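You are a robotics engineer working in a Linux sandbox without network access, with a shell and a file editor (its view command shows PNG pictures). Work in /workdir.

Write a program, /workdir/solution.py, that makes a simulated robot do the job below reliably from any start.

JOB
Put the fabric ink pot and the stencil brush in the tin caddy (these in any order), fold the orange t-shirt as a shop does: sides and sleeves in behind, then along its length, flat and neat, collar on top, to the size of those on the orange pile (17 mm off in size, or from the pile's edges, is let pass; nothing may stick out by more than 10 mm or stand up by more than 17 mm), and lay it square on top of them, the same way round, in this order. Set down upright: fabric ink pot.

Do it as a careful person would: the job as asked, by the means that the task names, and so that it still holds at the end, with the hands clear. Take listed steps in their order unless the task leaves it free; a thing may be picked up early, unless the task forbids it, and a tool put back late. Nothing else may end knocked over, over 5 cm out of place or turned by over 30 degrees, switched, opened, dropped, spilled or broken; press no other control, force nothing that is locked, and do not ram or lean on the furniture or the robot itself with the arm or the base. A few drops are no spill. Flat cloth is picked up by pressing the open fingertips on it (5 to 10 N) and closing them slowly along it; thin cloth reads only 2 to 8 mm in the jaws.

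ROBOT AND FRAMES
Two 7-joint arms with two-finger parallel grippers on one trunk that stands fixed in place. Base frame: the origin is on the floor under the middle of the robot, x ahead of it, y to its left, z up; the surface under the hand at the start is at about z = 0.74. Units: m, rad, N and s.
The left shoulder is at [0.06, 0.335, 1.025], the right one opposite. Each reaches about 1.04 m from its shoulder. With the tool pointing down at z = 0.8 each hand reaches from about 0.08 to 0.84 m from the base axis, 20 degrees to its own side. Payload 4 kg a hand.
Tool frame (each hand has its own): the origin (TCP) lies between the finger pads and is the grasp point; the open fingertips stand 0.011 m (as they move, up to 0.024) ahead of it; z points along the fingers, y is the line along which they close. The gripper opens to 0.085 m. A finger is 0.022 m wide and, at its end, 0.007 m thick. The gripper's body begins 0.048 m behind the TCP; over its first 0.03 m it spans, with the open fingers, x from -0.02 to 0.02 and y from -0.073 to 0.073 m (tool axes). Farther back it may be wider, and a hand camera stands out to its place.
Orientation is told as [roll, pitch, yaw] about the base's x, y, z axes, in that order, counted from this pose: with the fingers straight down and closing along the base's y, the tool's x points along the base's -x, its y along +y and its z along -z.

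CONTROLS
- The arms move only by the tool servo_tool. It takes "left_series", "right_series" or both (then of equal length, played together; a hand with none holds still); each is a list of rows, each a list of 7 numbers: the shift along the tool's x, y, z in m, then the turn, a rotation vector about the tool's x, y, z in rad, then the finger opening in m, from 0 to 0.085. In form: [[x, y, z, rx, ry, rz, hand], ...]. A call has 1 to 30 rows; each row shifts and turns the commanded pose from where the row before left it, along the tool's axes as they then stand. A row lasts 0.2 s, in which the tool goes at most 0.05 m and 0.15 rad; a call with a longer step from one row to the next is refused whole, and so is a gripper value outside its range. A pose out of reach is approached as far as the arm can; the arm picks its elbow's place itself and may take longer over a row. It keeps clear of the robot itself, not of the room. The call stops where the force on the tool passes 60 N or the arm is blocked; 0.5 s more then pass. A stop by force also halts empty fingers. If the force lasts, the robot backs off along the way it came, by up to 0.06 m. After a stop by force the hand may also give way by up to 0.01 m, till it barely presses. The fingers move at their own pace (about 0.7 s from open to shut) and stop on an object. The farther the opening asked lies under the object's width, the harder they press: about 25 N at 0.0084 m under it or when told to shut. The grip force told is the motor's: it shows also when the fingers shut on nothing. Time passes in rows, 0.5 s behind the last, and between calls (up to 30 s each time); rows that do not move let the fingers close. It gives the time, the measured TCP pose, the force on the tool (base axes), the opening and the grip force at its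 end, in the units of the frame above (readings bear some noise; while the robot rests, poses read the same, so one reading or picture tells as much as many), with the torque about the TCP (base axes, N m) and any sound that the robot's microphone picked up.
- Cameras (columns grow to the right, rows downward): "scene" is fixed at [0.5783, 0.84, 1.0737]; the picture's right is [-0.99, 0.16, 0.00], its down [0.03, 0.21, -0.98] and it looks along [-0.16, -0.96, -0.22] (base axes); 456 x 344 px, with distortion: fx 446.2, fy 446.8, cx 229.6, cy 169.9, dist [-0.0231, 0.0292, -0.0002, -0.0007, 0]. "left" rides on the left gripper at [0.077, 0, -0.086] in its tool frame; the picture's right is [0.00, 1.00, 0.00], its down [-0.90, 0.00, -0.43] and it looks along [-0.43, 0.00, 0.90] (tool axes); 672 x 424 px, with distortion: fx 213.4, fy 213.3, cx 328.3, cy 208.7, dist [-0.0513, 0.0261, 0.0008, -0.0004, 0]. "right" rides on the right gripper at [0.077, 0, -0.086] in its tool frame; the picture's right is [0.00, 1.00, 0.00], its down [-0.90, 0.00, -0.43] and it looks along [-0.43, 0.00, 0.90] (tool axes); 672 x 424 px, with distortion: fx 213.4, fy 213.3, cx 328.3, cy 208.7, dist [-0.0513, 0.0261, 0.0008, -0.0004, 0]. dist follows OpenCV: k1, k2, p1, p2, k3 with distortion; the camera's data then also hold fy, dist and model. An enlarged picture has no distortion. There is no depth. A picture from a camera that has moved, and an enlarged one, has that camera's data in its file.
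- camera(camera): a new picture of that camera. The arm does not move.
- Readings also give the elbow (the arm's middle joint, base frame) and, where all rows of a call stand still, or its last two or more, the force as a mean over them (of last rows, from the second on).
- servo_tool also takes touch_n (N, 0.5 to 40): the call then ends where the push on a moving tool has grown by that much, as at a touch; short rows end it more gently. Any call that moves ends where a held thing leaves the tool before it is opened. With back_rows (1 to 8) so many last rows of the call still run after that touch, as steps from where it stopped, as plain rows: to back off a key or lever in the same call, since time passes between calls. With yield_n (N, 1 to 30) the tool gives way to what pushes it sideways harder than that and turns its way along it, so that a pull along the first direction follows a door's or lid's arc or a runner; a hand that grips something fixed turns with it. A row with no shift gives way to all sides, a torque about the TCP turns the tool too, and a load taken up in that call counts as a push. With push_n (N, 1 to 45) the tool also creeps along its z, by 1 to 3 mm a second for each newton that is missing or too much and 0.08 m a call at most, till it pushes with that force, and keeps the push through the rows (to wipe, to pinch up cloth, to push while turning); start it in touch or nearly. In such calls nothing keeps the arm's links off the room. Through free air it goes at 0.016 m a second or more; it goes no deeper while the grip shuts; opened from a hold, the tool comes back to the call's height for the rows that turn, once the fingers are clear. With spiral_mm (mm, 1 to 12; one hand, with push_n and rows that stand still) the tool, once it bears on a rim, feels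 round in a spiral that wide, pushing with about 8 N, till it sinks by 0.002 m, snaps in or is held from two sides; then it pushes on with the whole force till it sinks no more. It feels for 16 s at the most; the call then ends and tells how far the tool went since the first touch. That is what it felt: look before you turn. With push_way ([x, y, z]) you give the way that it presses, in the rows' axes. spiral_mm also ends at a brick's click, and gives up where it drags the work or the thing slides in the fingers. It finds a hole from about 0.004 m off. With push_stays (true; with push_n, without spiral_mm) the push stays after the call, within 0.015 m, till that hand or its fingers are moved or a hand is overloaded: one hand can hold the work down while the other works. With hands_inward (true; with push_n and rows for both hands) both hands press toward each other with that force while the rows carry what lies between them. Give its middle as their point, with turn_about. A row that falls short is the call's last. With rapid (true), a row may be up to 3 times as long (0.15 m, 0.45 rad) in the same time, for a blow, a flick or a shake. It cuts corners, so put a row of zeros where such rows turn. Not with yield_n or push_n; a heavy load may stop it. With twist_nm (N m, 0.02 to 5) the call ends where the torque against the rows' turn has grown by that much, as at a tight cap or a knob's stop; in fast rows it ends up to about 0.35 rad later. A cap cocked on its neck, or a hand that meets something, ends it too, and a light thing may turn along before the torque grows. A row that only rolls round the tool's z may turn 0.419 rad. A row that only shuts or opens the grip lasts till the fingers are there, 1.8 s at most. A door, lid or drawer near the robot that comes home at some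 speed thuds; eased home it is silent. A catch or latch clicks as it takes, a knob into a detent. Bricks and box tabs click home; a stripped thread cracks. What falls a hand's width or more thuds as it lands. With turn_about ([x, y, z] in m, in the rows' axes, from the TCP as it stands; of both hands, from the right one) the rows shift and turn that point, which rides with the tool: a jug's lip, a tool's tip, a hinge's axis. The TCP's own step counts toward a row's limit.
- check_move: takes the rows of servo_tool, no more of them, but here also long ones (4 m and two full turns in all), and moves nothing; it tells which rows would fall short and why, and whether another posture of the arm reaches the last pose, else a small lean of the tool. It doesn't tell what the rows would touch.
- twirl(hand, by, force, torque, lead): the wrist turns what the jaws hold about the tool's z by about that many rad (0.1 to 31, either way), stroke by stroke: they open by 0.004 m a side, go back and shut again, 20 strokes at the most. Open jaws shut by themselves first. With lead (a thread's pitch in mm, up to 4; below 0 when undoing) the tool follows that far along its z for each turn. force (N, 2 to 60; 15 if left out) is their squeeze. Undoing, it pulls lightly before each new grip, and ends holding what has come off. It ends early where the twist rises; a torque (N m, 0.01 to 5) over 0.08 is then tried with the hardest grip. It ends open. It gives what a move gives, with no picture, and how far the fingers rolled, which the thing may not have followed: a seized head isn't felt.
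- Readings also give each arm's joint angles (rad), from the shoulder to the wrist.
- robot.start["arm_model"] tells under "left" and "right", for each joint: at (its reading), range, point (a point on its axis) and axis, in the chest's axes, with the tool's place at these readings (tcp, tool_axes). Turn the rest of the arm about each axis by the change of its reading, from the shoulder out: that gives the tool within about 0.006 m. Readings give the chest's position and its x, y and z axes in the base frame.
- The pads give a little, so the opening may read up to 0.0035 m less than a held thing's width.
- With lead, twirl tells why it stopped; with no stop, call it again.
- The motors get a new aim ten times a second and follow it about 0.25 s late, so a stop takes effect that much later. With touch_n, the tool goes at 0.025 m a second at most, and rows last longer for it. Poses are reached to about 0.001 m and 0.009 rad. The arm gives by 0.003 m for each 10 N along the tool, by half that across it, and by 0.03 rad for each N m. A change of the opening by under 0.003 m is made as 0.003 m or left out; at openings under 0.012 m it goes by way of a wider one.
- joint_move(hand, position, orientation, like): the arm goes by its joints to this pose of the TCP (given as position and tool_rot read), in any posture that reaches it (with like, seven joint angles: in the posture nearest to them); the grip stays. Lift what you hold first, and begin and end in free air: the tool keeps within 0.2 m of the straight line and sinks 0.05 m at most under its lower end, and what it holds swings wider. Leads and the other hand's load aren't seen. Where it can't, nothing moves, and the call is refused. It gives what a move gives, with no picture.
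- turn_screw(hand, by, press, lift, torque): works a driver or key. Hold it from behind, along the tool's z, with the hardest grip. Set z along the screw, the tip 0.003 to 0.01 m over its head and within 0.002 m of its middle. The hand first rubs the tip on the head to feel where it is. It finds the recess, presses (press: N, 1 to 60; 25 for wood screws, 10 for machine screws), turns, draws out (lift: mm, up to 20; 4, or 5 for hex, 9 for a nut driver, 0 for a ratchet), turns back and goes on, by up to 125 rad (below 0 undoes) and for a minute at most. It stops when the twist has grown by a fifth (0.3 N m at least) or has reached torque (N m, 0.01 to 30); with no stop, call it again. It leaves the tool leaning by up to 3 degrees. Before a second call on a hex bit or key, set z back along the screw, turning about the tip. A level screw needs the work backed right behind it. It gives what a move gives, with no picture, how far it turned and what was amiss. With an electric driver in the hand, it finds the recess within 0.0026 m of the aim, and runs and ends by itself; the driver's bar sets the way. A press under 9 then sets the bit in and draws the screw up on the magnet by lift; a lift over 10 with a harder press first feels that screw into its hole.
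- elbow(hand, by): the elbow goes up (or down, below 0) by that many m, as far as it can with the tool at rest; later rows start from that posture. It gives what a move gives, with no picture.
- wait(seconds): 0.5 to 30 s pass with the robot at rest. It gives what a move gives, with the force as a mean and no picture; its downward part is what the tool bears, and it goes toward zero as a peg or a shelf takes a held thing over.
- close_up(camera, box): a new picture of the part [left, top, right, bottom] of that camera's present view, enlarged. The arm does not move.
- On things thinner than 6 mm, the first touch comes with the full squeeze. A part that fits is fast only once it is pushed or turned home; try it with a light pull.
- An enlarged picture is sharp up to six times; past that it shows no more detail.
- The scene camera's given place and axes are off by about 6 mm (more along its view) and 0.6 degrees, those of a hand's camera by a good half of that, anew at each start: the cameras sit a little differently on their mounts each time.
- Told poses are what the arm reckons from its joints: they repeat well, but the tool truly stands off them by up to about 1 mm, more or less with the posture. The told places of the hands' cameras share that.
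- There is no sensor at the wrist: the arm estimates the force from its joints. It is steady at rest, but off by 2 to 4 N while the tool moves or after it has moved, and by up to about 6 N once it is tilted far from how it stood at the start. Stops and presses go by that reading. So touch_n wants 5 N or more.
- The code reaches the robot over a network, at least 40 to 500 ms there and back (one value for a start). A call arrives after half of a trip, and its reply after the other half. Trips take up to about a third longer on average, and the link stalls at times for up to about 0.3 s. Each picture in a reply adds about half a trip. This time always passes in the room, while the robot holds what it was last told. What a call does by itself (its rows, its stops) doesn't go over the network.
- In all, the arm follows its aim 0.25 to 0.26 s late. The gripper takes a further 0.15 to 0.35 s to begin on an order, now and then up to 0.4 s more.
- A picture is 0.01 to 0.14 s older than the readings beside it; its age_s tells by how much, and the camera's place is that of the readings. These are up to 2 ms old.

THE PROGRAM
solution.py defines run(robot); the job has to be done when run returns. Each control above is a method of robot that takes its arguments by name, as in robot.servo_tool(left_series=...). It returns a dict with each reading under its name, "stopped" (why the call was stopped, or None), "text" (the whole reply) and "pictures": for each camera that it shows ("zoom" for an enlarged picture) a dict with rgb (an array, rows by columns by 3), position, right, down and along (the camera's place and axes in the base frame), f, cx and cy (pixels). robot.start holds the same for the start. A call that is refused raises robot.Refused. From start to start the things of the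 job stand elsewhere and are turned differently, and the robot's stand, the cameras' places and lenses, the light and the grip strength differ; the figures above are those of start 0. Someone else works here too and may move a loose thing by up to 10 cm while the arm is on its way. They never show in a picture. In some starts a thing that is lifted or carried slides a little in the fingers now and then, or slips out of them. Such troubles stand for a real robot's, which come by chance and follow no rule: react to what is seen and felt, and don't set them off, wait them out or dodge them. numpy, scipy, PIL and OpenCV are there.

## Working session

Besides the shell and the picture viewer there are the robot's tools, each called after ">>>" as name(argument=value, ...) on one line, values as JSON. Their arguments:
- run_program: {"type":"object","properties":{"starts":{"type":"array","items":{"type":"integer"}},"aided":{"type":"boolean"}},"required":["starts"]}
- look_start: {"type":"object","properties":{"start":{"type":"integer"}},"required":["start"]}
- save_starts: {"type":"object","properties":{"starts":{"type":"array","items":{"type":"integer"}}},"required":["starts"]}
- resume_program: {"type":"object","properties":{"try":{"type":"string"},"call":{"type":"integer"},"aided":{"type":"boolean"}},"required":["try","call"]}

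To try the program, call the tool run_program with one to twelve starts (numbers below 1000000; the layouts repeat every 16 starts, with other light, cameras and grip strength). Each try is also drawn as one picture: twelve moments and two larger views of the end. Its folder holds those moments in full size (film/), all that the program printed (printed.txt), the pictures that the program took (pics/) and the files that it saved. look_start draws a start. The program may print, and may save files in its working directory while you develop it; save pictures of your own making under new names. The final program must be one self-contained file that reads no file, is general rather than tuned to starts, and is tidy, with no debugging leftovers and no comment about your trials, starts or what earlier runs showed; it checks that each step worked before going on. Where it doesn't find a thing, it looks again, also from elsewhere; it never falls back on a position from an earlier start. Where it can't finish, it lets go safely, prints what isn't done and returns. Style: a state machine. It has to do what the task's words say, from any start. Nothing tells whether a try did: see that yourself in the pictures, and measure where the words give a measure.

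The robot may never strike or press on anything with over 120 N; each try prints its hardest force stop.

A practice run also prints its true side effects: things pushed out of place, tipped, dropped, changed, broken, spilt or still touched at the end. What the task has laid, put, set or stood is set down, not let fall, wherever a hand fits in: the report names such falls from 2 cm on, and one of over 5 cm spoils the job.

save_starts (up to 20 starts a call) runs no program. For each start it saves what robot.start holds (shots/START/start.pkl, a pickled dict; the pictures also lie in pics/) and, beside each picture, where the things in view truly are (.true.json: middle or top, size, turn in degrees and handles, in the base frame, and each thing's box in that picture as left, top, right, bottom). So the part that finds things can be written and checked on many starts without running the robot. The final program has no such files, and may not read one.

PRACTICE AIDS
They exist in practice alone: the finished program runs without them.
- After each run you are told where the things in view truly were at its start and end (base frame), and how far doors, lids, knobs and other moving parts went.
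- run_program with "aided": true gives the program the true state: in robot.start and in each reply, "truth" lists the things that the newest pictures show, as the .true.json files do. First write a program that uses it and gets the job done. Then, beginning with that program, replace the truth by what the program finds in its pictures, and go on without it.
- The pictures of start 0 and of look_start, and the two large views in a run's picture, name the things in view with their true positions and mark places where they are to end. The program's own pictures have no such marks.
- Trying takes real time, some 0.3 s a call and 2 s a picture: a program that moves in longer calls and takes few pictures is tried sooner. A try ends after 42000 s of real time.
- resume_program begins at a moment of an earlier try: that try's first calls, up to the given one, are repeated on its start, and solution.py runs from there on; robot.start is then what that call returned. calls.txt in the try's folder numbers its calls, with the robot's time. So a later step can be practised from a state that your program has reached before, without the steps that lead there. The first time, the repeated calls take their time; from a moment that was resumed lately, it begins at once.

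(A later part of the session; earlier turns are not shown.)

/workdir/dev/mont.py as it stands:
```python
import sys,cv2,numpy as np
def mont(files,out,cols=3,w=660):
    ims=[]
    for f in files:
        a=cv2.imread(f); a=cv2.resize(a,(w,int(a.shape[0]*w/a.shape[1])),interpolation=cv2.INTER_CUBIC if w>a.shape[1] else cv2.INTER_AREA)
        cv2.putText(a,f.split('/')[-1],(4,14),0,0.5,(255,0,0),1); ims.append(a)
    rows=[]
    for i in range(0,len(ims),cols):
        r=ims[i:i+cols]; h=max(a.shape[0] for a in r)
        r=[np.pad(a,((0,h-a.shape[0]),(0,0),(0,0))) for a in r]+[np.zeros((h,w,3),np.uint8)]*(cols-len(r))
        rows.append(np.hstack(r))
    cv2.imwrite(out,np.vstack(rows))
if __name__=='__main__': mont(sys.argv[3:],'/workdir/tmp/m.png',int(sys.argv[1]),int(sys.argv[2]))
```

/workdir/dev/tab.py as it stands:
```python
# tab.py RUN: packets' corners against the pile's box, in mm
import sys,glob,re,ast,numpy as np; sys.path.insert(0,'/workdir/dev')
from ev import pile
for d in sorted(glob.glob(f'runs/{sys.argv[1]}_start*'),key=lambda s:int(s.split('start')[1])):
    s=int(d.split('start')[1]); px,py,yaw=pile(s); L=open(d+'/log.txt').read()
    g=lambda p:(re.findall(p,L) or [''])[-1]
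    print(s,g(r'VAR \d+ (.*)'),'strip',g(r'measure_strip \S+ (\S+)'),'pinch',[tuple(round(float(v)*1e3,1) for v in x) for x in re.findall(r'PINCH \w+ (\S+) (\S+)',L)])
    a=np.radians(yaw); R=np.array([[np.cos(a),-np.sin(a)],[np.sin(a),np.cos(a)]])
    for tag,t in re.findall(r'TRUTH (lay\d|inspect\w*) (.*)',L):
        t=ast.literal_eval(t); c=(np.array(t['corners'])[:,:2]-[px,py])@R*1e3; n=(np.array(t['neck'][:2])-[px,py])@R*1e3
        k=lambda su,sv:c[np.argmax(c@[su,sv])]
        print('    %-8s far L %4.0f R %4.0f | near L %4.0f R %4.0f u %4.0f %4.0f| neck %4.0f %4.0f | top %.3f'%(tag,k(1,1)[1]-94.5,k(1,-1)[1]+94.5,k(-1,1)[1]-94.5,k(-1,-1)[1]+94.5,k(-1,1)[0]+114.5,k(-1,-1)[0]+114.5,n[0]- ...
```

View /workdir/runs/023_start5/film.png

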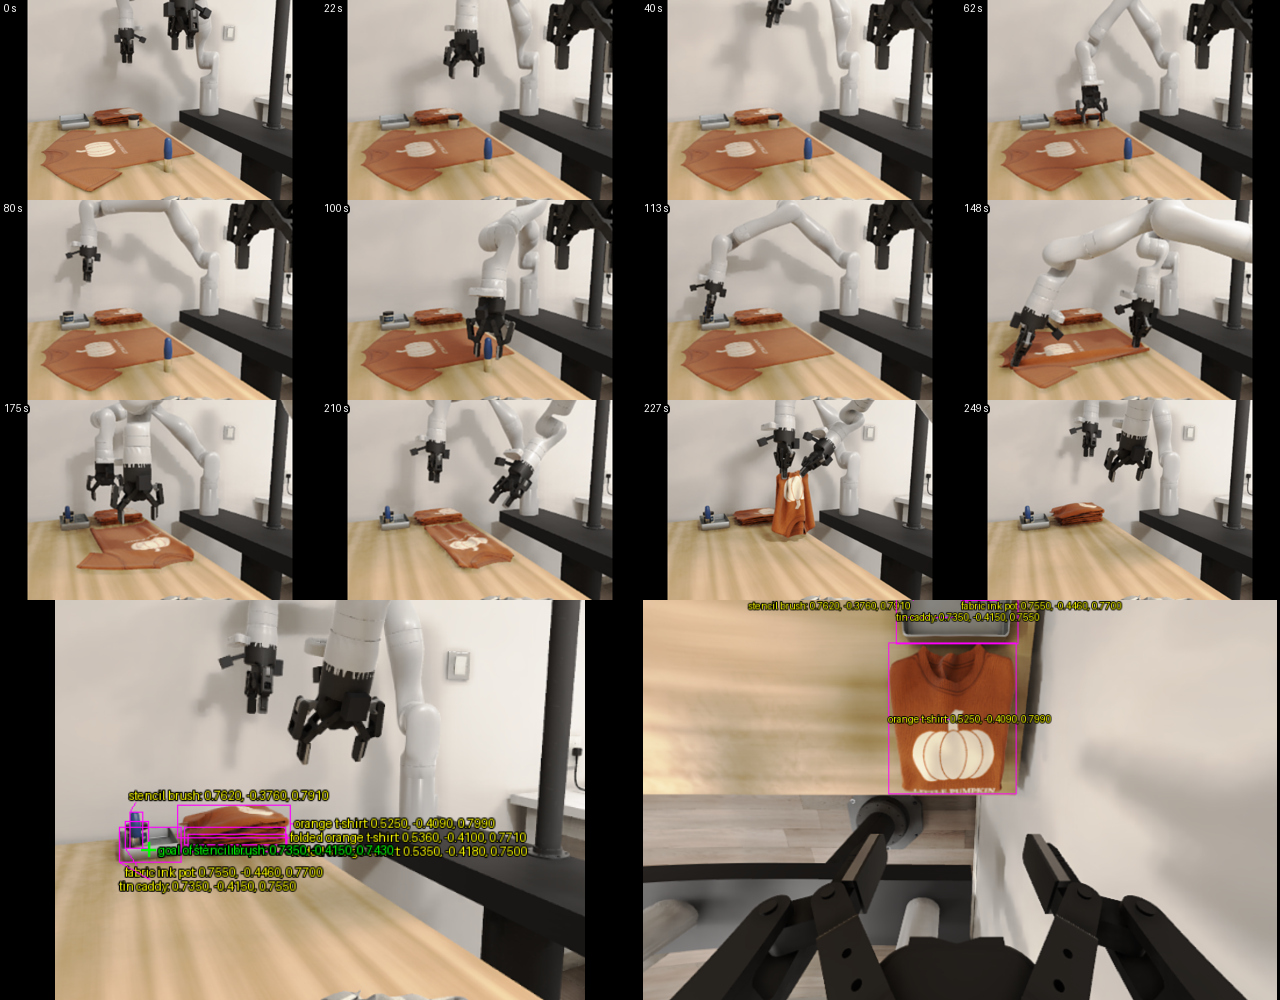

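```bash
cd /workdir && python3 dev/ev.py 023 && cp tmp/m.png tmp/m023.png && python3 dev/tab.py 023 && python3 dev/mem.py 023 && cat dev/x7.py && cat dev/e9.py && ls runs/011_start0/pics
```

```text
0 ('T2', 'straight') strip 0.4324x0.1691 pinch [(5.8, 3.6), (5.0, 4.7), (7.6, 7.6)]
    inspect  far L   -1 R   18 | near L  -24 R    8 u    2   13| neck   -5   19 | top 0.834
1 ('T1', 'left') strip 0.4305x0.1779 pinch [(4.8, 4.4), (4.8, 4.1), (6.8, 7.5)]
    inspect  far L   26 R    3 | near L   -7 R    2 u    4    6| neck   -9    1 | top 0.821
2 ('T1', 'turn') strip 0.4289x0.1818 pinch [(4.8, 4.1), (5.3, 4.8), (6.8, 4.8)]
    inspect  far L   11 R   15 | near L  -17 R   -1 u   -1    1| neck  -32   15 | top 0.837
3 ('T2', 'straight') strip 0.4372x0.1761 pinch [(3.5, 4.8), (3.5, 4.5), (7.2, 7.7)]
    inspect  far L   17 R   15 | near L  -16 R    5 u   -3   16| neck   -9   18 | top 0.819
4 ('T1', 'left') strip 0.4366x0.1792 pinch [(4.4, 4.0), (5.3, 5.3), (6.8, 8.4)]
    inspect  far L   11 R   16 | near L   -8 R    3 u    8    8| neck  -11   -2 | top 0.822
5 ('T1', 'left') strip 0.4350x0.1784 pinch [(4.0, 4.4), (3.2, 4.0), (6.4, 6.8)]
    inspect  far L    3 R   -2 | near L   -3 R   11 u    6    1| neck   -8   -3 | top 0.828
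6 ('T1', 'straight') strip 0.4359x0.1860 pinch [(4.4, 4.8), (4.4, 4.0), (7.2, 6.8)]
    inspect  far L   11 R   -8 | near L  -13 R    4 u    3    1| neck   -9    3 | top 0.817
7 ('T1', 'straight') strip 0.4305x0.1813 pinch [(6.0, 5.7), (4.7, 4.7), (7.3, 8.3)]
    inspect  far L   -3 R   -6 | near L   -7 R    2 u    7   -3| neck   -5  -10 | top 0.821
9 ('T1', 'turn') strip 0.4364x0.1819 pinch [(5.8, 4.8), (3.5, 4.5), (6.1, 6.7)]
    inspect  far L    5 R    5 | near L   -7 R    4 u    6   10| neck   -1    2 | top 0.826
10 ('T2', 'straight') strip 0.4346x0.1763 pinch [(4.0, 4.3), (4.9, 4.9), (5.9, 7.2)]
    inspect  far L   15 R    1 | near L  -11 R    8 u    2    2| neck   -7    3 | top 0.822
11 ('T1', 'turn') strip 0.4324x0.1827 pinch [(3.2, 4.0), (5.2, 4.8), (6.8, 7.2)]
    inspect  far L   10 R   -0 | near L   -4 R    2 u    9   12| neck   -8    0 | top 0.821
13 ('T1', 'straight') strip 0.4314x0.1827 pinch [(4.3, 4.7), (4.3, 3.9), (7.0, 6.2)]
    inspect  far L    5 R    1 | near L  -17 R   -3 u    1    5| neck  -11    5 | top 0.825
023  0 strip neck   10 L   77 R  -87 tipL  -85 tipR   55 | pinched neck   26 | final neck   19 L   75 R  -95 tipL  -46 tipR   16 0.0076 0.0076 3 ('T2', 'straight')
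023  1 strip neck   -1 L   84 R  -84 tipL  -60 tipR   63 | pinched neck  -11 | final neck    1 L  120 R  -93 tipL    5 tipR   42 0.0068 0.0075 1 ('T1', 'left')
023  2 strip neck   10 L   77 R  -98 tipL  -69 tipR   45 | pinched neck    8 | final neck   15 L   91 R  -94 tipL   -8 tipR   15 0.0068 0.0048 3 ('T1', 'turn')
023  3 strip neck    7 L   79 R  -85 tipL  -76 tipR   57 | pinched neck    9 | final neck   18 L   93 R  -98 tipL  -48 tipR   44 0.0072 0.0077 1 ('T2', 'straight')
023  4 strip neck   -1 L   90 R  -76 tipL  -63 tipR   63 | pinched neck   -6 | final neck   -2 L  107 R  -77 tipL    3 tipR   30 0.0068 0.0084 1 ('T1', 'left')
023  5 strip neck   12 L   77 R  -99 tipL  -69 tipR   43 | pinched neck    5 | final neck   -3 L  100 R  -94 tipL    3 tipR   38 0.0064 0.0068 1 ('T1', 'left')
023  6 strip neck    6 L   81 R  -96 tipL  -32 tipR   46 | pinched neck   -3 | final neck    3 L  102 R -106 tipL   -8 tipR   30 0.0072 0.0068 3 ('T1', 'straight')
023  7 strip neck    3 L   85 R  -87 tipL  -58 tipR   45 | pinched neck  -11 | final neck  -10 L  101 R  -91 tipL   11 tipR   41 0.0073 0.0083 1 ('T1', 'straight')
023  9 strip neck   -0 L   87 R  -90 tipL  -63 tipR   57 | pinched neck    9 | final neck    2 L   97 R  -92 tipL   -3 tipR   40 0.0061 0.0067 1 ('T1', 'turn')
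023 10 strip neck    6 L   55 R  -90 tipL  -78 tipR   60 | pinched neck   -5 | final neck    3 L  106 R  -97 tipL   -9 tipR   52 0.0059 0.0072 1 ('T2', 'straight')
023 11 strip neck    2 L   81 R  -85 tipL  -22 tipR   53 | pinched neck   -6 | final neck    0 L  104 R  -95 tipL    5 tipR   52 0.0068 0.0072 1 ('T1', 'turn')
023 13 strip neck    8 L   53 R  -99 tipL  -52 tipR   46 | pinched neck    3 | final neck    5 L   94 R  -99 tipL   -8 tipR   33 0.007 0.0062 3 ('T1', 'straight')
T1=((0.004,-0.006),(0.005,-0.010)); T2=((0.004,-0.012),(0.005,-0.018))
LIFTS={'turn':((0.0, 0.0,0, 0.06, 0.12, 0, 0.2), (0.0, 0.0,0, 0.22, 0.18, 2, 0.6), (0.0, 0.03,0, 0.4, 0.235, 5, 1.0),(0.08, 0.05,0, 0.61, 0.27, 10, 1.0)),
 'straight':((0.0, 0.0,0, 0.0, 0.12, 0, 0.4), (0.0, 0.0,0, 0.0, 0.18, 0, 0.9), (0.0, 0.0,0, 0.0, 0.235, 0, 1.0),(0.08, 0.05,0, 0.5, 0.27, 10, 1.0)),
 'left':((0.0, 0.0,0.008, 0.0, 0.12, 0, 0.4), (0.0, 0.0,0.035, -0.05, 0.18, 0, 0.9), (0.0, 0.0,0.045, -0.05, 0.235, 0, 1.0),(0.08, 0.05,0.01, 0.5, 0.27, 10, 1.0))}
VAR=[(T1,'turn'),(T1,'straight'),(T1,'left'),(T2,'straight')]
LIFT='turn'
def lift_stations(s):
    start, end = s.crease, s.pile.frame.moved(u=0.12); turn = wrap(end.yaw - start.yaw); s.target=s.pile.frame; out=[]
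    for xs, ys, dv, turned, height, tilt, squeeze in LIFTS[LIFT]+((0.2, 0.21,0, 0.82, 0.29, 15, 1.0), (0.52, 0.56,0, 1.0, 0.295, 22, 1.0)):
        frame = Frame(start.x + xs * (end.x - start.x), start.y + ys * (end.y - start.y), start.yaw + turned * turn).moved(v=dv)
        leans = (40 + 8 * min(1.0, 1.5 * squeeze), 12 - 9 * squeeze)
        out.append((frame,middle_hold(frame, s.spread, TABLE_Z + height, tilt, squeeze, leans)))
    return out
def _h(s):
    S=lift_stations(s); TRACK(s,'pinched',s.crease)
    s.arms.move(*(x for _,x in S[:3])); TRACK(s,'up',S[2][0])
    s.arms.move(*(x for _,x in S[3:]),s.over_pile(0.12, 0.248, 32, 1.0, (48, 3))); TRACK(s,'over',s.target)
    return s.lay_on_pile
def TRACK(*a): pass
_h.__name__='hang_over_pile'; Job.hang_over_pile=_h
#RUN
_wrap('hang_over_pile')
def TRACK(s,tag,frame):
    s.arms.call('camera',camera='scene'); t=TRUE(s,'orange t-shirt')
    if not t: return
    f=lambda p:np.c_[frame.local(np.array(p).reshape(-1,3)),np.array(p).reshape(-1,3)[:,2]-0.74]*1e3
    LOG('    TRACK',tag,f(t['own_corners']).round().astype(int).tolist(),f(t['neck']).round().astype(int).tolist(),f(t['corners']).round().astype(int).tolist())
def run(robot):
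    global FIRST_FOLD,STRIP,LIFT
    i=TICKET('x7'); V=VAR[i%len(VAR)]; LOG('VAR',i,('T1' if V[0]==T1 else 'T2',V[1])); (FIRST_FOLD,STRIP),LIFT=V
    Job(robot).run()
def ori(turn=0,tilt=0,lean=0,yaw=180): return rz(turn)@rx(tilt)@ry(-lean)@down(yaw)
def at(p,R,g=None): return (tcp(p,R),R,g)
def sh(b): return thing(b,'orange t-shirt')[0]
def look(b,B=(0.38,0.8,-0.25,0.3,0.74,0.8),cams=('left','right')):
    for c in cams: b.pic(c)
    b.pic('scene'); b.zoom('scene',box(*B)); b.truth()
def lz(lean): return 0.011*np.sin(np.radians(abs(lean)))
def pair(far,near,L,fl,nl,fy=180):
    def both(x,y,z,turn=0,tilt=0,g=None,fl=fl,nl=nl,L=L,**k):
        c=np.array([x,y,z]); u=rz(turn)[:,0]
        return {far:at(c+u*L+[0,0,lz(fl)],ori(turn,tilt,fl,fy),g),near:at(c-u*L+[0,0,lz(nl)],ori(turn,tilt,nl),g),**k}
    return both
def grip(g,n=1): return {'left':(None,None,g),'right':(None,None,g),'n':n}
def widths(b,tag): print(tag,b.last['left_grip_width'],b.last['right_grip_width'])
def s1(b,yc,op=0.04):
    yf=0.089; P=pair('left','right',0.19,25,10,0)
    w=P(0.63,yf,0.85,g=op)
    b.jump('left',*w['left'][:2],30); b.jump('right',*w['right'][:2],-5)
    must(b,P(0.63,yf,0.85,g=op),P(0.63,yf,0.747,g=op,v=0.03),tag='approach')
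    pinch(b,op); widths(b,'p1')
    must(b,P(0.62,0.03,0.88,12),P(0.60,0.0,1.0,45,-12,fl=20),P(0.60,yc/2,1.10,75,-30,fl=15,nl=5),P(0.68,yc,1.115,90,-40,fl=10,nl=0),P(0.79,yc,1.10,90,-40,fl=10,nl=0),v=0.03,tag='lift')
    k=dict(fl=10,nl=0)
    must(b,P(0.77,yc,1.085,90,-40,**k),P(0.48,yc,0.795,90,-18,**k),P(0.44,yc,0.757,90,-10,**k),v=0.028,tag='lay')
    b.go(grip(0.022),P(0.43,yc,0.81,90,-10,v=0.02,**k),P(0.56,yc,0.96,90,0,0.085,fl=0,nl=0),tag='release')
    look(b,(0.38,0.8,yc-0.25,yc+0.25,0.74,0.8))
def s2(b,yc,xf,op=0.04):
    P=pair('left','right',0.19,0,0,0)
    must(b,P(xf,yc,0.83,90,g=op),P(xf,yc,0.747,90,g=op,v=0.03),tag='approach')
    pinch(b,op); widths(b,'p2')
    must(b,P(xf-0.05,yc,0.85,90),P(xf-0.13,yc,0.905,90),P(xf-0.19,yc,0.912,90),P(xf-0.17,yc,0.895,90),P(xf-0.04,yc,0.785,90,10),P(xf-0.005,yc,0.757,90,12),v=0.023,tag='lay')
    b.go(grip(0.022),P(xf+0.005,yc,0.81,90,12,v=0.02),P(0.52,yc,0.96,90,0,0.085),tag='release')
    look(b,(0.38,0.7,yc-0.25,yc+0.25,0.74,0.8))
PILE=(0.38,0.7,-0.5,-0.22,0.74,0.85)

def side(d,l0,r0):
    def P(x,y,z,turn=0,tilt=0,g=None,l=l0,r=r0,sp=0,**k):
        c=np.array([x,y,z]); u=rz(turn)[:,0]; D=d+sp
        off=lambda q:0.011*np.cos(np.radians(q))*min(1,q/8)
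        return {'right':at(c+u*(D+off(r0))+[0,0,lz(r)],ori(turn,tilt,r),g),'left':at(c-u*(D-off(l0))+[0,0,lz(l)],ori(turn,tilt,l),g),**k}
    return P
STRIP=(0.38,0.7,-0.25,0.33,0.74,0.8)
def tuck(b,xc,yh,a,op):
    P=side(0.066,29,0); y=yh+a
    w=P(xc,y,0.85,g=op); b.spin(left=90,right=-90)
    b.jump('left',w['left'][0]+[0,0.14,0.03],w['left'][1],25); b.jump('right',w['right'][0]+[0,-0.14,0.03],w['right'][1],-15)
    must(b,P(xc,y,0.85,g=op),P(xc,y,0.754,g=op,v=0.03),tag='approach')
    pinch(b,op); widths(b,'p3')
    H=0.74+a-0.003
    must(b,P(xc,y+0.015,0.74+0.6*a),P(xc,y+0.05,H+0.012),P(xc,y+a+0.025,H+0.008,0,8),P(xc,y+a+0.01,H-0.012,0,12),P(xc,y+0.02,0.775,0,15),P(xc,y,0.76,0,15),v=0.02,tag='tuck')
    b.go(grip(0.03),P(xc,y-0.012,0.81,0,15,v=0.02),P(xc,y+0.05,0.9,0,0,g=0.07),tag='release')
    look(b,STRIP,('right',))
def roll(b,xc,yh,a,op,H):
    P=side(0.066,29,0); ym=yh+0.215; yf=yh+a
    must(b,P(xc,ym,0.83,g=op),P(xc,ym,0.754,g=op,v=0.03),tag='approach')
    pinch(b,op); widths(b,'p4')
    r=ym-yf
    must(b,P(xc,ym-0.15*r,0.74+0.55*H),P(xc,ym-0.5*r,0.74+0.9*H),P(xc,yf,0.74+H,0,8),P(xc,yf-0.04,0.74+H,0,15),v=0.025,tag='roll1')
    b.pic('scene'); b.zoom('scene',box(0.4,0.65,yf-0.06,yf+0.2,0.74,0.92)); b.truth()
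    ye=yf-r-0.015
    must(b,P(xc,ye+0.03,0.785,0,12),P(xc,ye,0.765,0,12),v=0.025,tag='roll2')
    b.go(grip(0.035),P(xc,ye-0.018,0.815,0,12,v=0.02),P(xc,ye+0.1,0.93,0,0,g=0.07),tag='release')
    look(b,(0.38,0.7,-0.25,0.05,0.74,0.8),('right','left'))
def carry(b,xc,ye,op,inset,f):
    P=side(0.064,42,16); y=ye-inset-op/2
    must(b,P(xc,y,0.85,g=op),P(xc,y,0.767,g=op,v=0.03),tag='approach')
    pinch(b,op,f=f); widths(b,'p5'); b.pic('left'); b.pic('right')
    L=0.225-inset-op/2
    must(b,P(xc,y-0.03,0.85),P(xc,y-0.11,0.74+L,-10),P(xc-0.01,y-0.1,0.99,-50,5),P(xc-0.02,-0.17,1.0,-90,5),v=0.03,tag='lift'); widths(b,'hang')
    look(b,(0.42,0.62,-0.28,-0.05,0.76,1.02),())
    xe=0.425+L
    must(b,P(0.45,-0.36,0.99,-90,0),P(0.445,-0.36,0.79+L-0.02,-90,0),P(0.425+0.6*L,-0.36,0.79+0.62*L,-90,5),P(xe-0.01,-0.36,0.83,-90,15),P(xe,-0.36,0.808,-90,18),v=0.026,tag='lay')
    b.go(grip(op,2),P(xe-0.01,-0.36,0.86,-90,18,v=0.02),tag='release')
    b.go({'left':at([0.5,0.0,0.95],ori(-90,0,15),0.085),'right':at([0.53,-0.31,0.97],ori(-90,0,10),0.085)},tag='away')
    look(b,PILE,('right',))
def seq(b,var,fake=False):
    yc=0.09; a,op3,H,op5,inset,f=var
    s1(b,yc)
    if fake: xm=0.525; yh=yc-0.215
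    else: t=sh(b); c=np.array(t['own_corners']); xm=0.5*(c[:2,0].max()-0.1665+t['neck'][0]); yh=c[:2,1].mean()
    s2(b,yh+0.215,xm+0.094)
    if not fake: t=sh(b); c=np.array(t['own_corners']); xm=0.5*(c[:2,0].mean()+t['neck'][0]); yh=c[:2,1].mean()
    tuck(b,xm,yh,a,op3); roll(b,xm,yh,a,0.07,H)
    ye=yh+2*a-0.015
    if not fake: t=sh(b); c=np.array(t['own_corners']); xm=t['neck'][0]; ye=min(c[:2,1].mean(),t['neck'][1]); print(t['own_corners'],t['neck'],t['corners'])
    carry(b,xm,ye,op5,inset,f)
ID={0:(0.4375,0.1415),1:(0.5208,0.1579),2:(0.4539,0.0742),4:(0.4544,0.0711),6:(0.5267,0.1335),11:(0.5288,0.1247),16:(0.5188,0.1611),17:(0.5328,0.1068),18:(0.4432,0.1229),20:(0.5332,0.1056),22:(0.5271,0.132),27:(0.5362,0.0885),32:(0.4515,0.0865),33:(0.5204,0.1566),34:(0.5263,0.1345),36:(0.4483,0.1043)}
def ident(robot): return min(ID,key=lambda k:np.linalg.norm(np.array(ID[k])-robot.start['left_position'][:2]))
V={0:(0.08,0.06,0.145,0.07,0.012,8),1:(0.08,0.07,0.16,0.085,0.012,8),2:(0.095,0.07,0.135,0.07,0.012,10),4:(0.095,0.07,0.15,0.085,0.02,10),6:(0.11,0.07,0.125,0.06,0.012,8),11:(0.11,0.07,0.14,0.085,0.012,10)}
def run(robot):
    b=Bot(robot); s=ident(robot); print(s,V[s])
    try: clear(b); seq(b,V[s])
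    except RuntimeError as e: print(e)
000_left.json
000_left.png
000_right.json
000_right.png
000_scene.json
000_scene.png
026_left.json
026_left.png
027_right.json
027_right.png
028_scene.json
028_scene.png
029_zoom.json
029_zoom.png
036_left.json
036_left.png
037_right.json
037_right.png
038_scene.json
038_scene.png
039_zoom.json
039_zoom.png
051_right.json
051_right.png
052_scene.json
052_scene.png
053_zoom.json
053_zoom.png
058_scene.json
058_scene.png
059_zoom.json
059_zoom.png
062_right.json
062_right.png
063_left.json
063_left.png
064_scene.json
064_scene.png
065_zoom.json
065_zoom.png
069_left.json
069_left.png
070_right.json
070_right.png
072_scene.json
072_scene.png
073_zoom.json
073_zoom.png
078_right.json
078_right.png
079_scene.json
079_scene.png
080_zoom.json
080_zoom.png
```

View /workdir/tmp/m023.png

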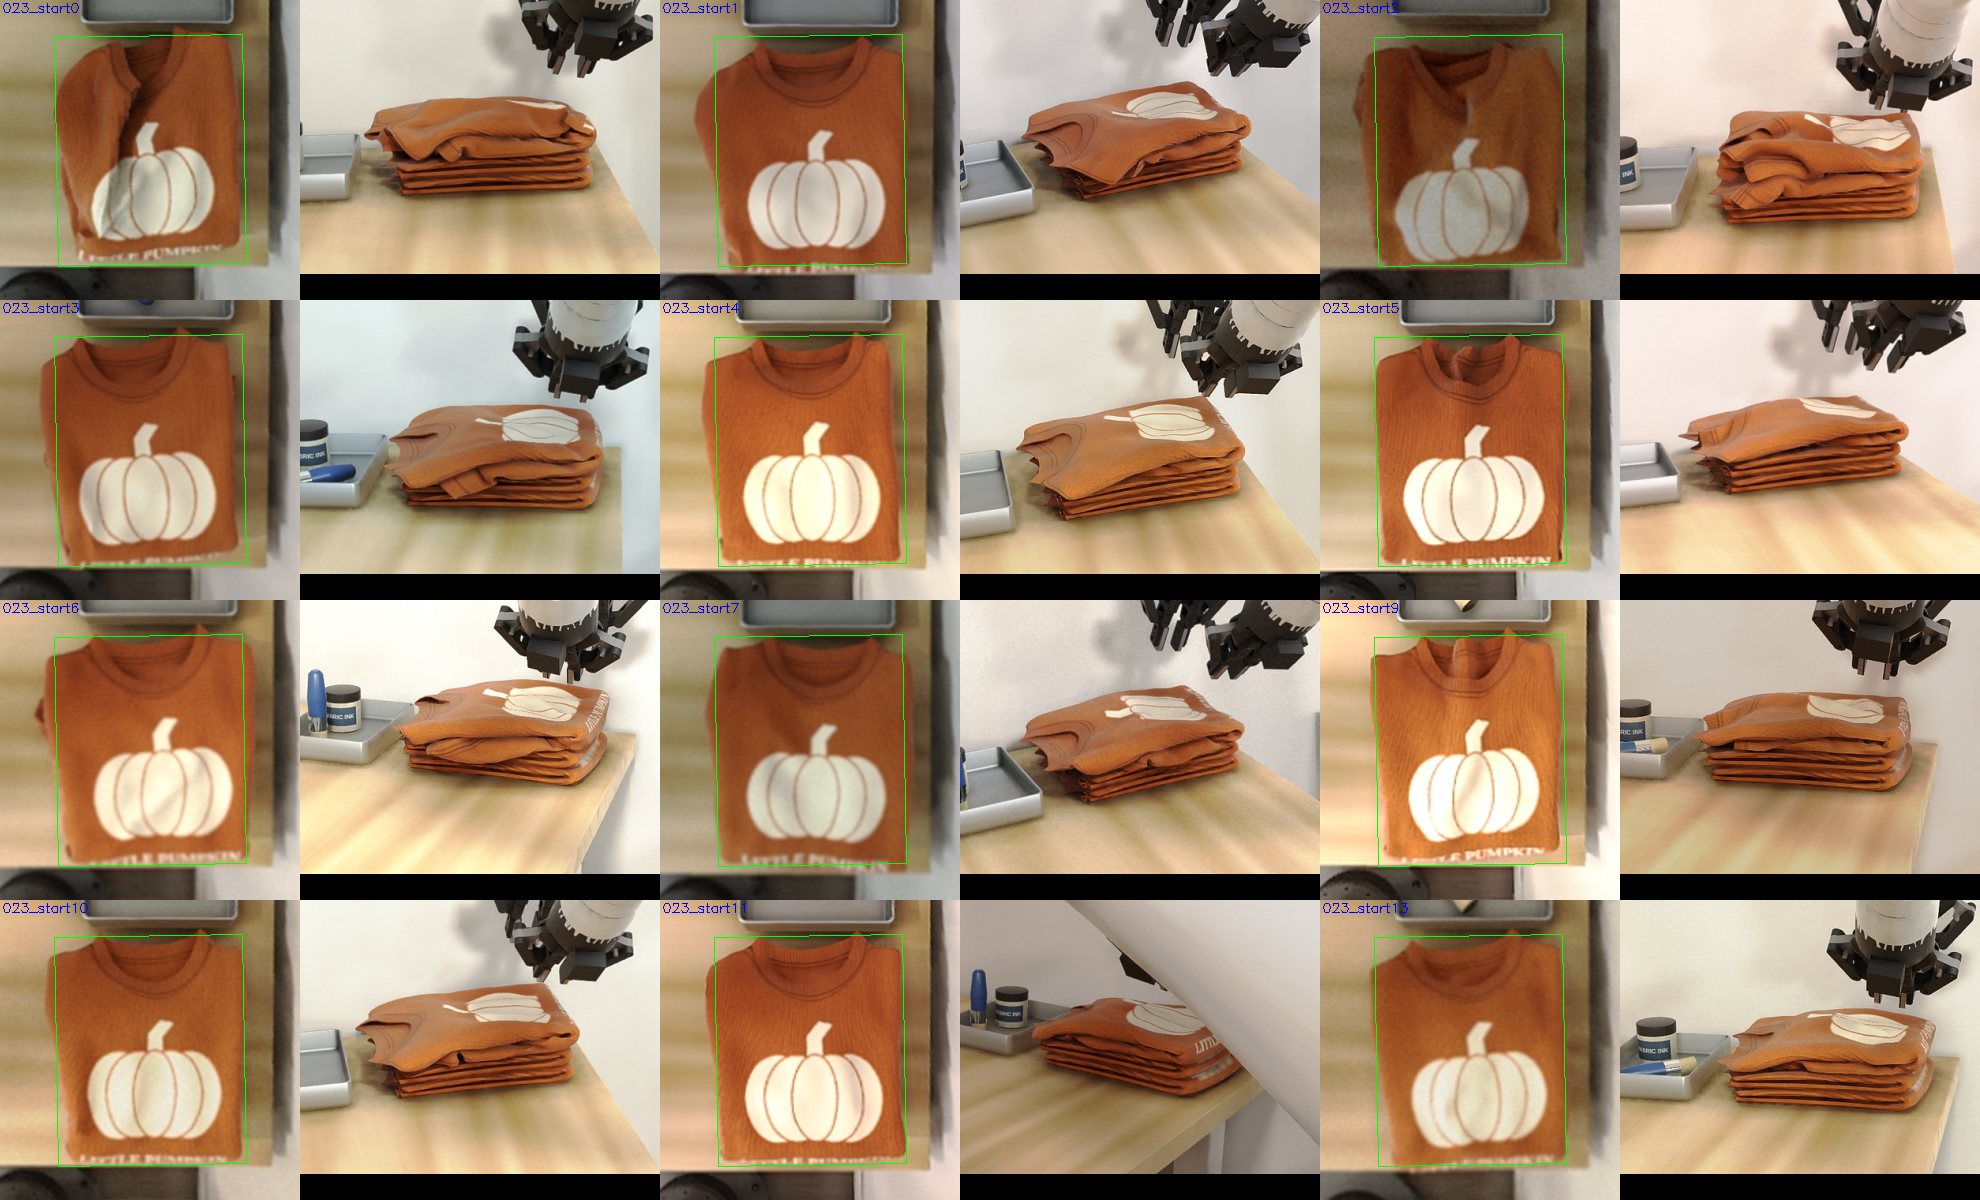

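```bash
cd /workdir && F=""; for s in 0 1 2 4 6 11; do F="$F runs/011_start$s/pics/062_right.png runs/011_start$s/pics/065_zoom.png runs/011_start$s/pics/059_zoom.png"; done; ls $F 2>&1 | head -20; python3 dev/mont.py 3 560 $F; for s in 0 1 2 4 6 11; do cat runs/011_start$s/printed.txt | cut -c1-400 | grep -v '^ ' | tail -14; done
```

```text
ls: cannot access 'runs/011_start2/pics/062_right.png': No such file or directory
ls: cannot access 'runs/011_start2/pics/065_zoom.png': No such file or directory
ls: cannot access 'runs/011_start2/pics/059_zoom.png': No such file or directory
ls: cannot access 'runs/011_start4/pics/062_right.png': No such file or directory
ls: cannot access 'runs/011_start4/pics/065_zoom.png': No such file or directory
ls: cannot access 'runs/011_start4/pics/059_zoom.png': No such file or directory
runs/011_start0/pics/059_zoom.png
runs/011_start0/pics/062_right.png
runs/011_start0/pics/065_zoom.png
runs/011_start1/pics/059_zoom.png
runs/011_start1/pics/062_right.png
runs/011_start1/pics/065_zoom.png
runs/011_start11/pics/059_zoom.png
runs/011_start11/pics/062_right.png
runs/011_start11/pics/065_zoom.png
runs/011_start6/pics/059_zoom.png
runs/011_start6/pics/062_right.png
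runs/011_start6/pics/065_zoom.png
0 (0.08, 0.06, 0.145, 0.07, 0.012, 8)
p1 0.0043 0.005
p2 0.0032 0.005
p3 0.004 0.0072
p4 0.0065 0.0072
[[0.484, -0.025, 0.748], [0.555, -0.052, 0.742], [0.49, -0.089, 0.77], [0.554, -0.095, 0.751]] [0.53, -0.026, 0.75] [[0.617, -0.208, 0.766], [0.625, -0.039, 0.759], [0.439, -0.03, 0.751], [0.446, -0.211, 0.769]]
p5 0.0101 0.0112
hang 0.0076 0.0101
1 (0.08, 0.07, 0.16, 0.085, 0.012, 8)
p1 0.0048 0.0037
p2 0.0044 0.0048
p3 0.0082 0.0082
p4 0.0071 0.0071
[[0.474, -0.021, 0.745], [0.562, -0.027, 0.751], [0.481, -0.115, 0.765], [0.554, -0.135, 0.756]] [0.532, -0.034, 0.748] [[0.614, -0.038, 0.742], [0.428, -0.028, 0.745], [0.437, -0.211, 0.751], [0.608, -0.219, 0.78]]
p5 0.0037 0.0027
hang 0.0031 0.0024
2 (0.095, 0.07, 0.135, 0.07, 0.012, 10)
p1 0.0048 0.0036
p2 0.0048 0.0048
p3 0.006 0.0068
p4 0.008 0.0077
[[0.448, -0.028, 0.755], [0.571, -0.028, 0.76], [0.48, -0.057, 0.759], [0.534, -0.058, 0.745]] [0.515, 0.003, 0.746] [[0.618, -0.182, 0.76], [0.621, -0.005, 0.763], [0.418, 0.0, 0.742], [0.438, -0.181, 0.751]]
p5 0.0065 0.0083
hang 0.0056 0.0071
4 (0.095, 0.07, 0.15, 0.085, 0.02, 10)
p1 0.0053 0.004
p2 0.0048 0.0053
p3 0.0064 0.0077
p4 0.0055 0.0068
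[[0.469, 0.005, 0.747], [0.576, 0.006, 0.746], [0.495, -0.066, 0.753], [0.504, -0.014, 0.746]] [0.545, 0.005, 0.745] [[0.638, -0.017, 0.751], [0.397, -0.008, 0.758], [0.428, -0.175, 0.752], [0.61, -0.181, 0.77]]
p5 0.0024 0.0059
hang 0.0024 0.0044
6 (0.11, 0.07, 0.125, 0.06, 0.012, 8)
p1 0.0044 0.0044
p2 0.0044 0.0044
p3 0.0068 0.0064
p4 0.0068 0.0076
[[0.479, 0.033, 0.744], [0.573, -0.036, 0.752], [0.486, -0.025, 0.753], [0.564, -0.034, 0.757]] [0.524, 0.038, 0.742] [[0.613, -0.154, 0.763], [0.627, 0.025, 0.752], [0.427, 0.027, 0.758], [0.434, -0.151, 0.755]]
p5 0.0036 0.006
hang 0.0032 0.0044
11 (0.11, 0.07, 0.14, 0.085, 0.012, 10)
p1 0.004 0.0036
p2 0.0044 0.0048
p3 0.0076 0.0068
p4 0.0092 0.008
[[0.45, 0.014, 0.745], [0.576, -0.028, 0.756], [0.471, -0.034, 0.753], [0.531, -0.016, 0.747]] [0.52, 0.029, 0.742] [[0.611, -0.156, 0.755], [0.617, 0.029, 0.75], [0.414, 0.007, 0.755], [0.449, -0.16, 0.753]]
p5 0.0112 0.0088
hang 0.0092 0.0076[ WARN:0@0.058] global loadsave.cpp:275 findDecoder imread_('runs/011_start2/pics/062_right.png'): can't open/read file: check file path/integrity
Traceback (most recent call last):
  File "/workdir/dev/mont.py", line 13, in <module>
    if __name__=='__main__': mont(sys.argv[3:],'/workdir/tmp/m.png',int(sys.argv[1]),int(sys.argv[2]))
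                             ~~~~^^^^^^^^^^^^^^^^^^^^^^^^^^^^^^^^^^^^^^^^^^^^^^^^^^^^^^^^^^^^^^^^^^^^^
  File "/workdir/dev/mont.py", line 5, in mont
    a=cv2.imread(f); a=cv2.resize(a,(w,int(a.shape[0]*w/a.shape[1])),interpolation=cv2.INTER_CUBIC if w>a.shape[1] else cv2.INTER_AREA)
                                           ^^^^^^^
AttributeError: 'NoneType' object has no attribute 'shape'
```

View /workdir/tmp/m.png

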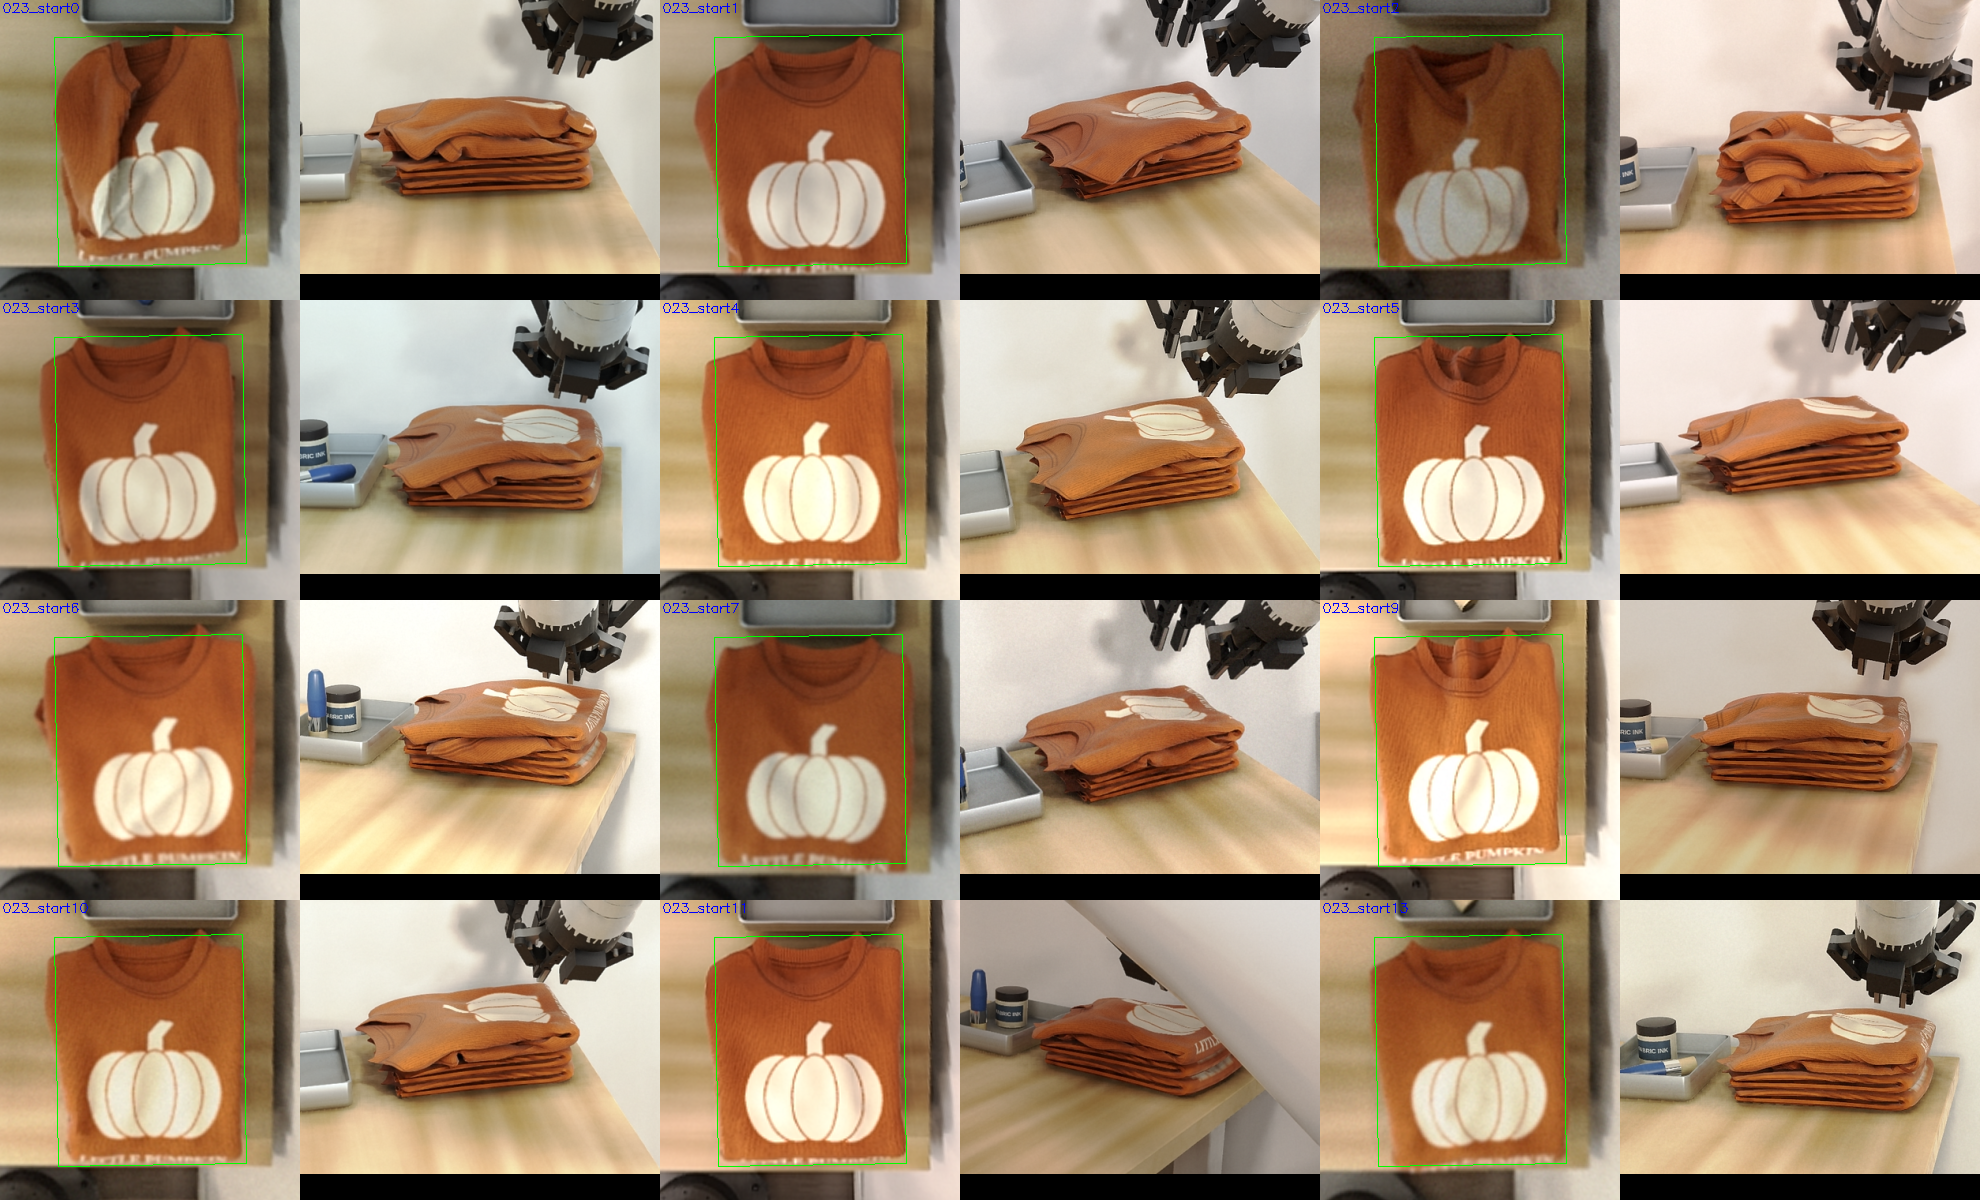

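```bash
cd /workdir && F=""; for s in 0 1 6 11; do F="$F runs/011_start$s/pics/062_right.png runs/011_start$s/pics/065_zoom.png runs/011_start$s/pics/059_zoom.png"; done; python3 dev/mont.py 3 500 $F && cp tmp/m.png tmp/m2.png
```

```text
(no output)
```

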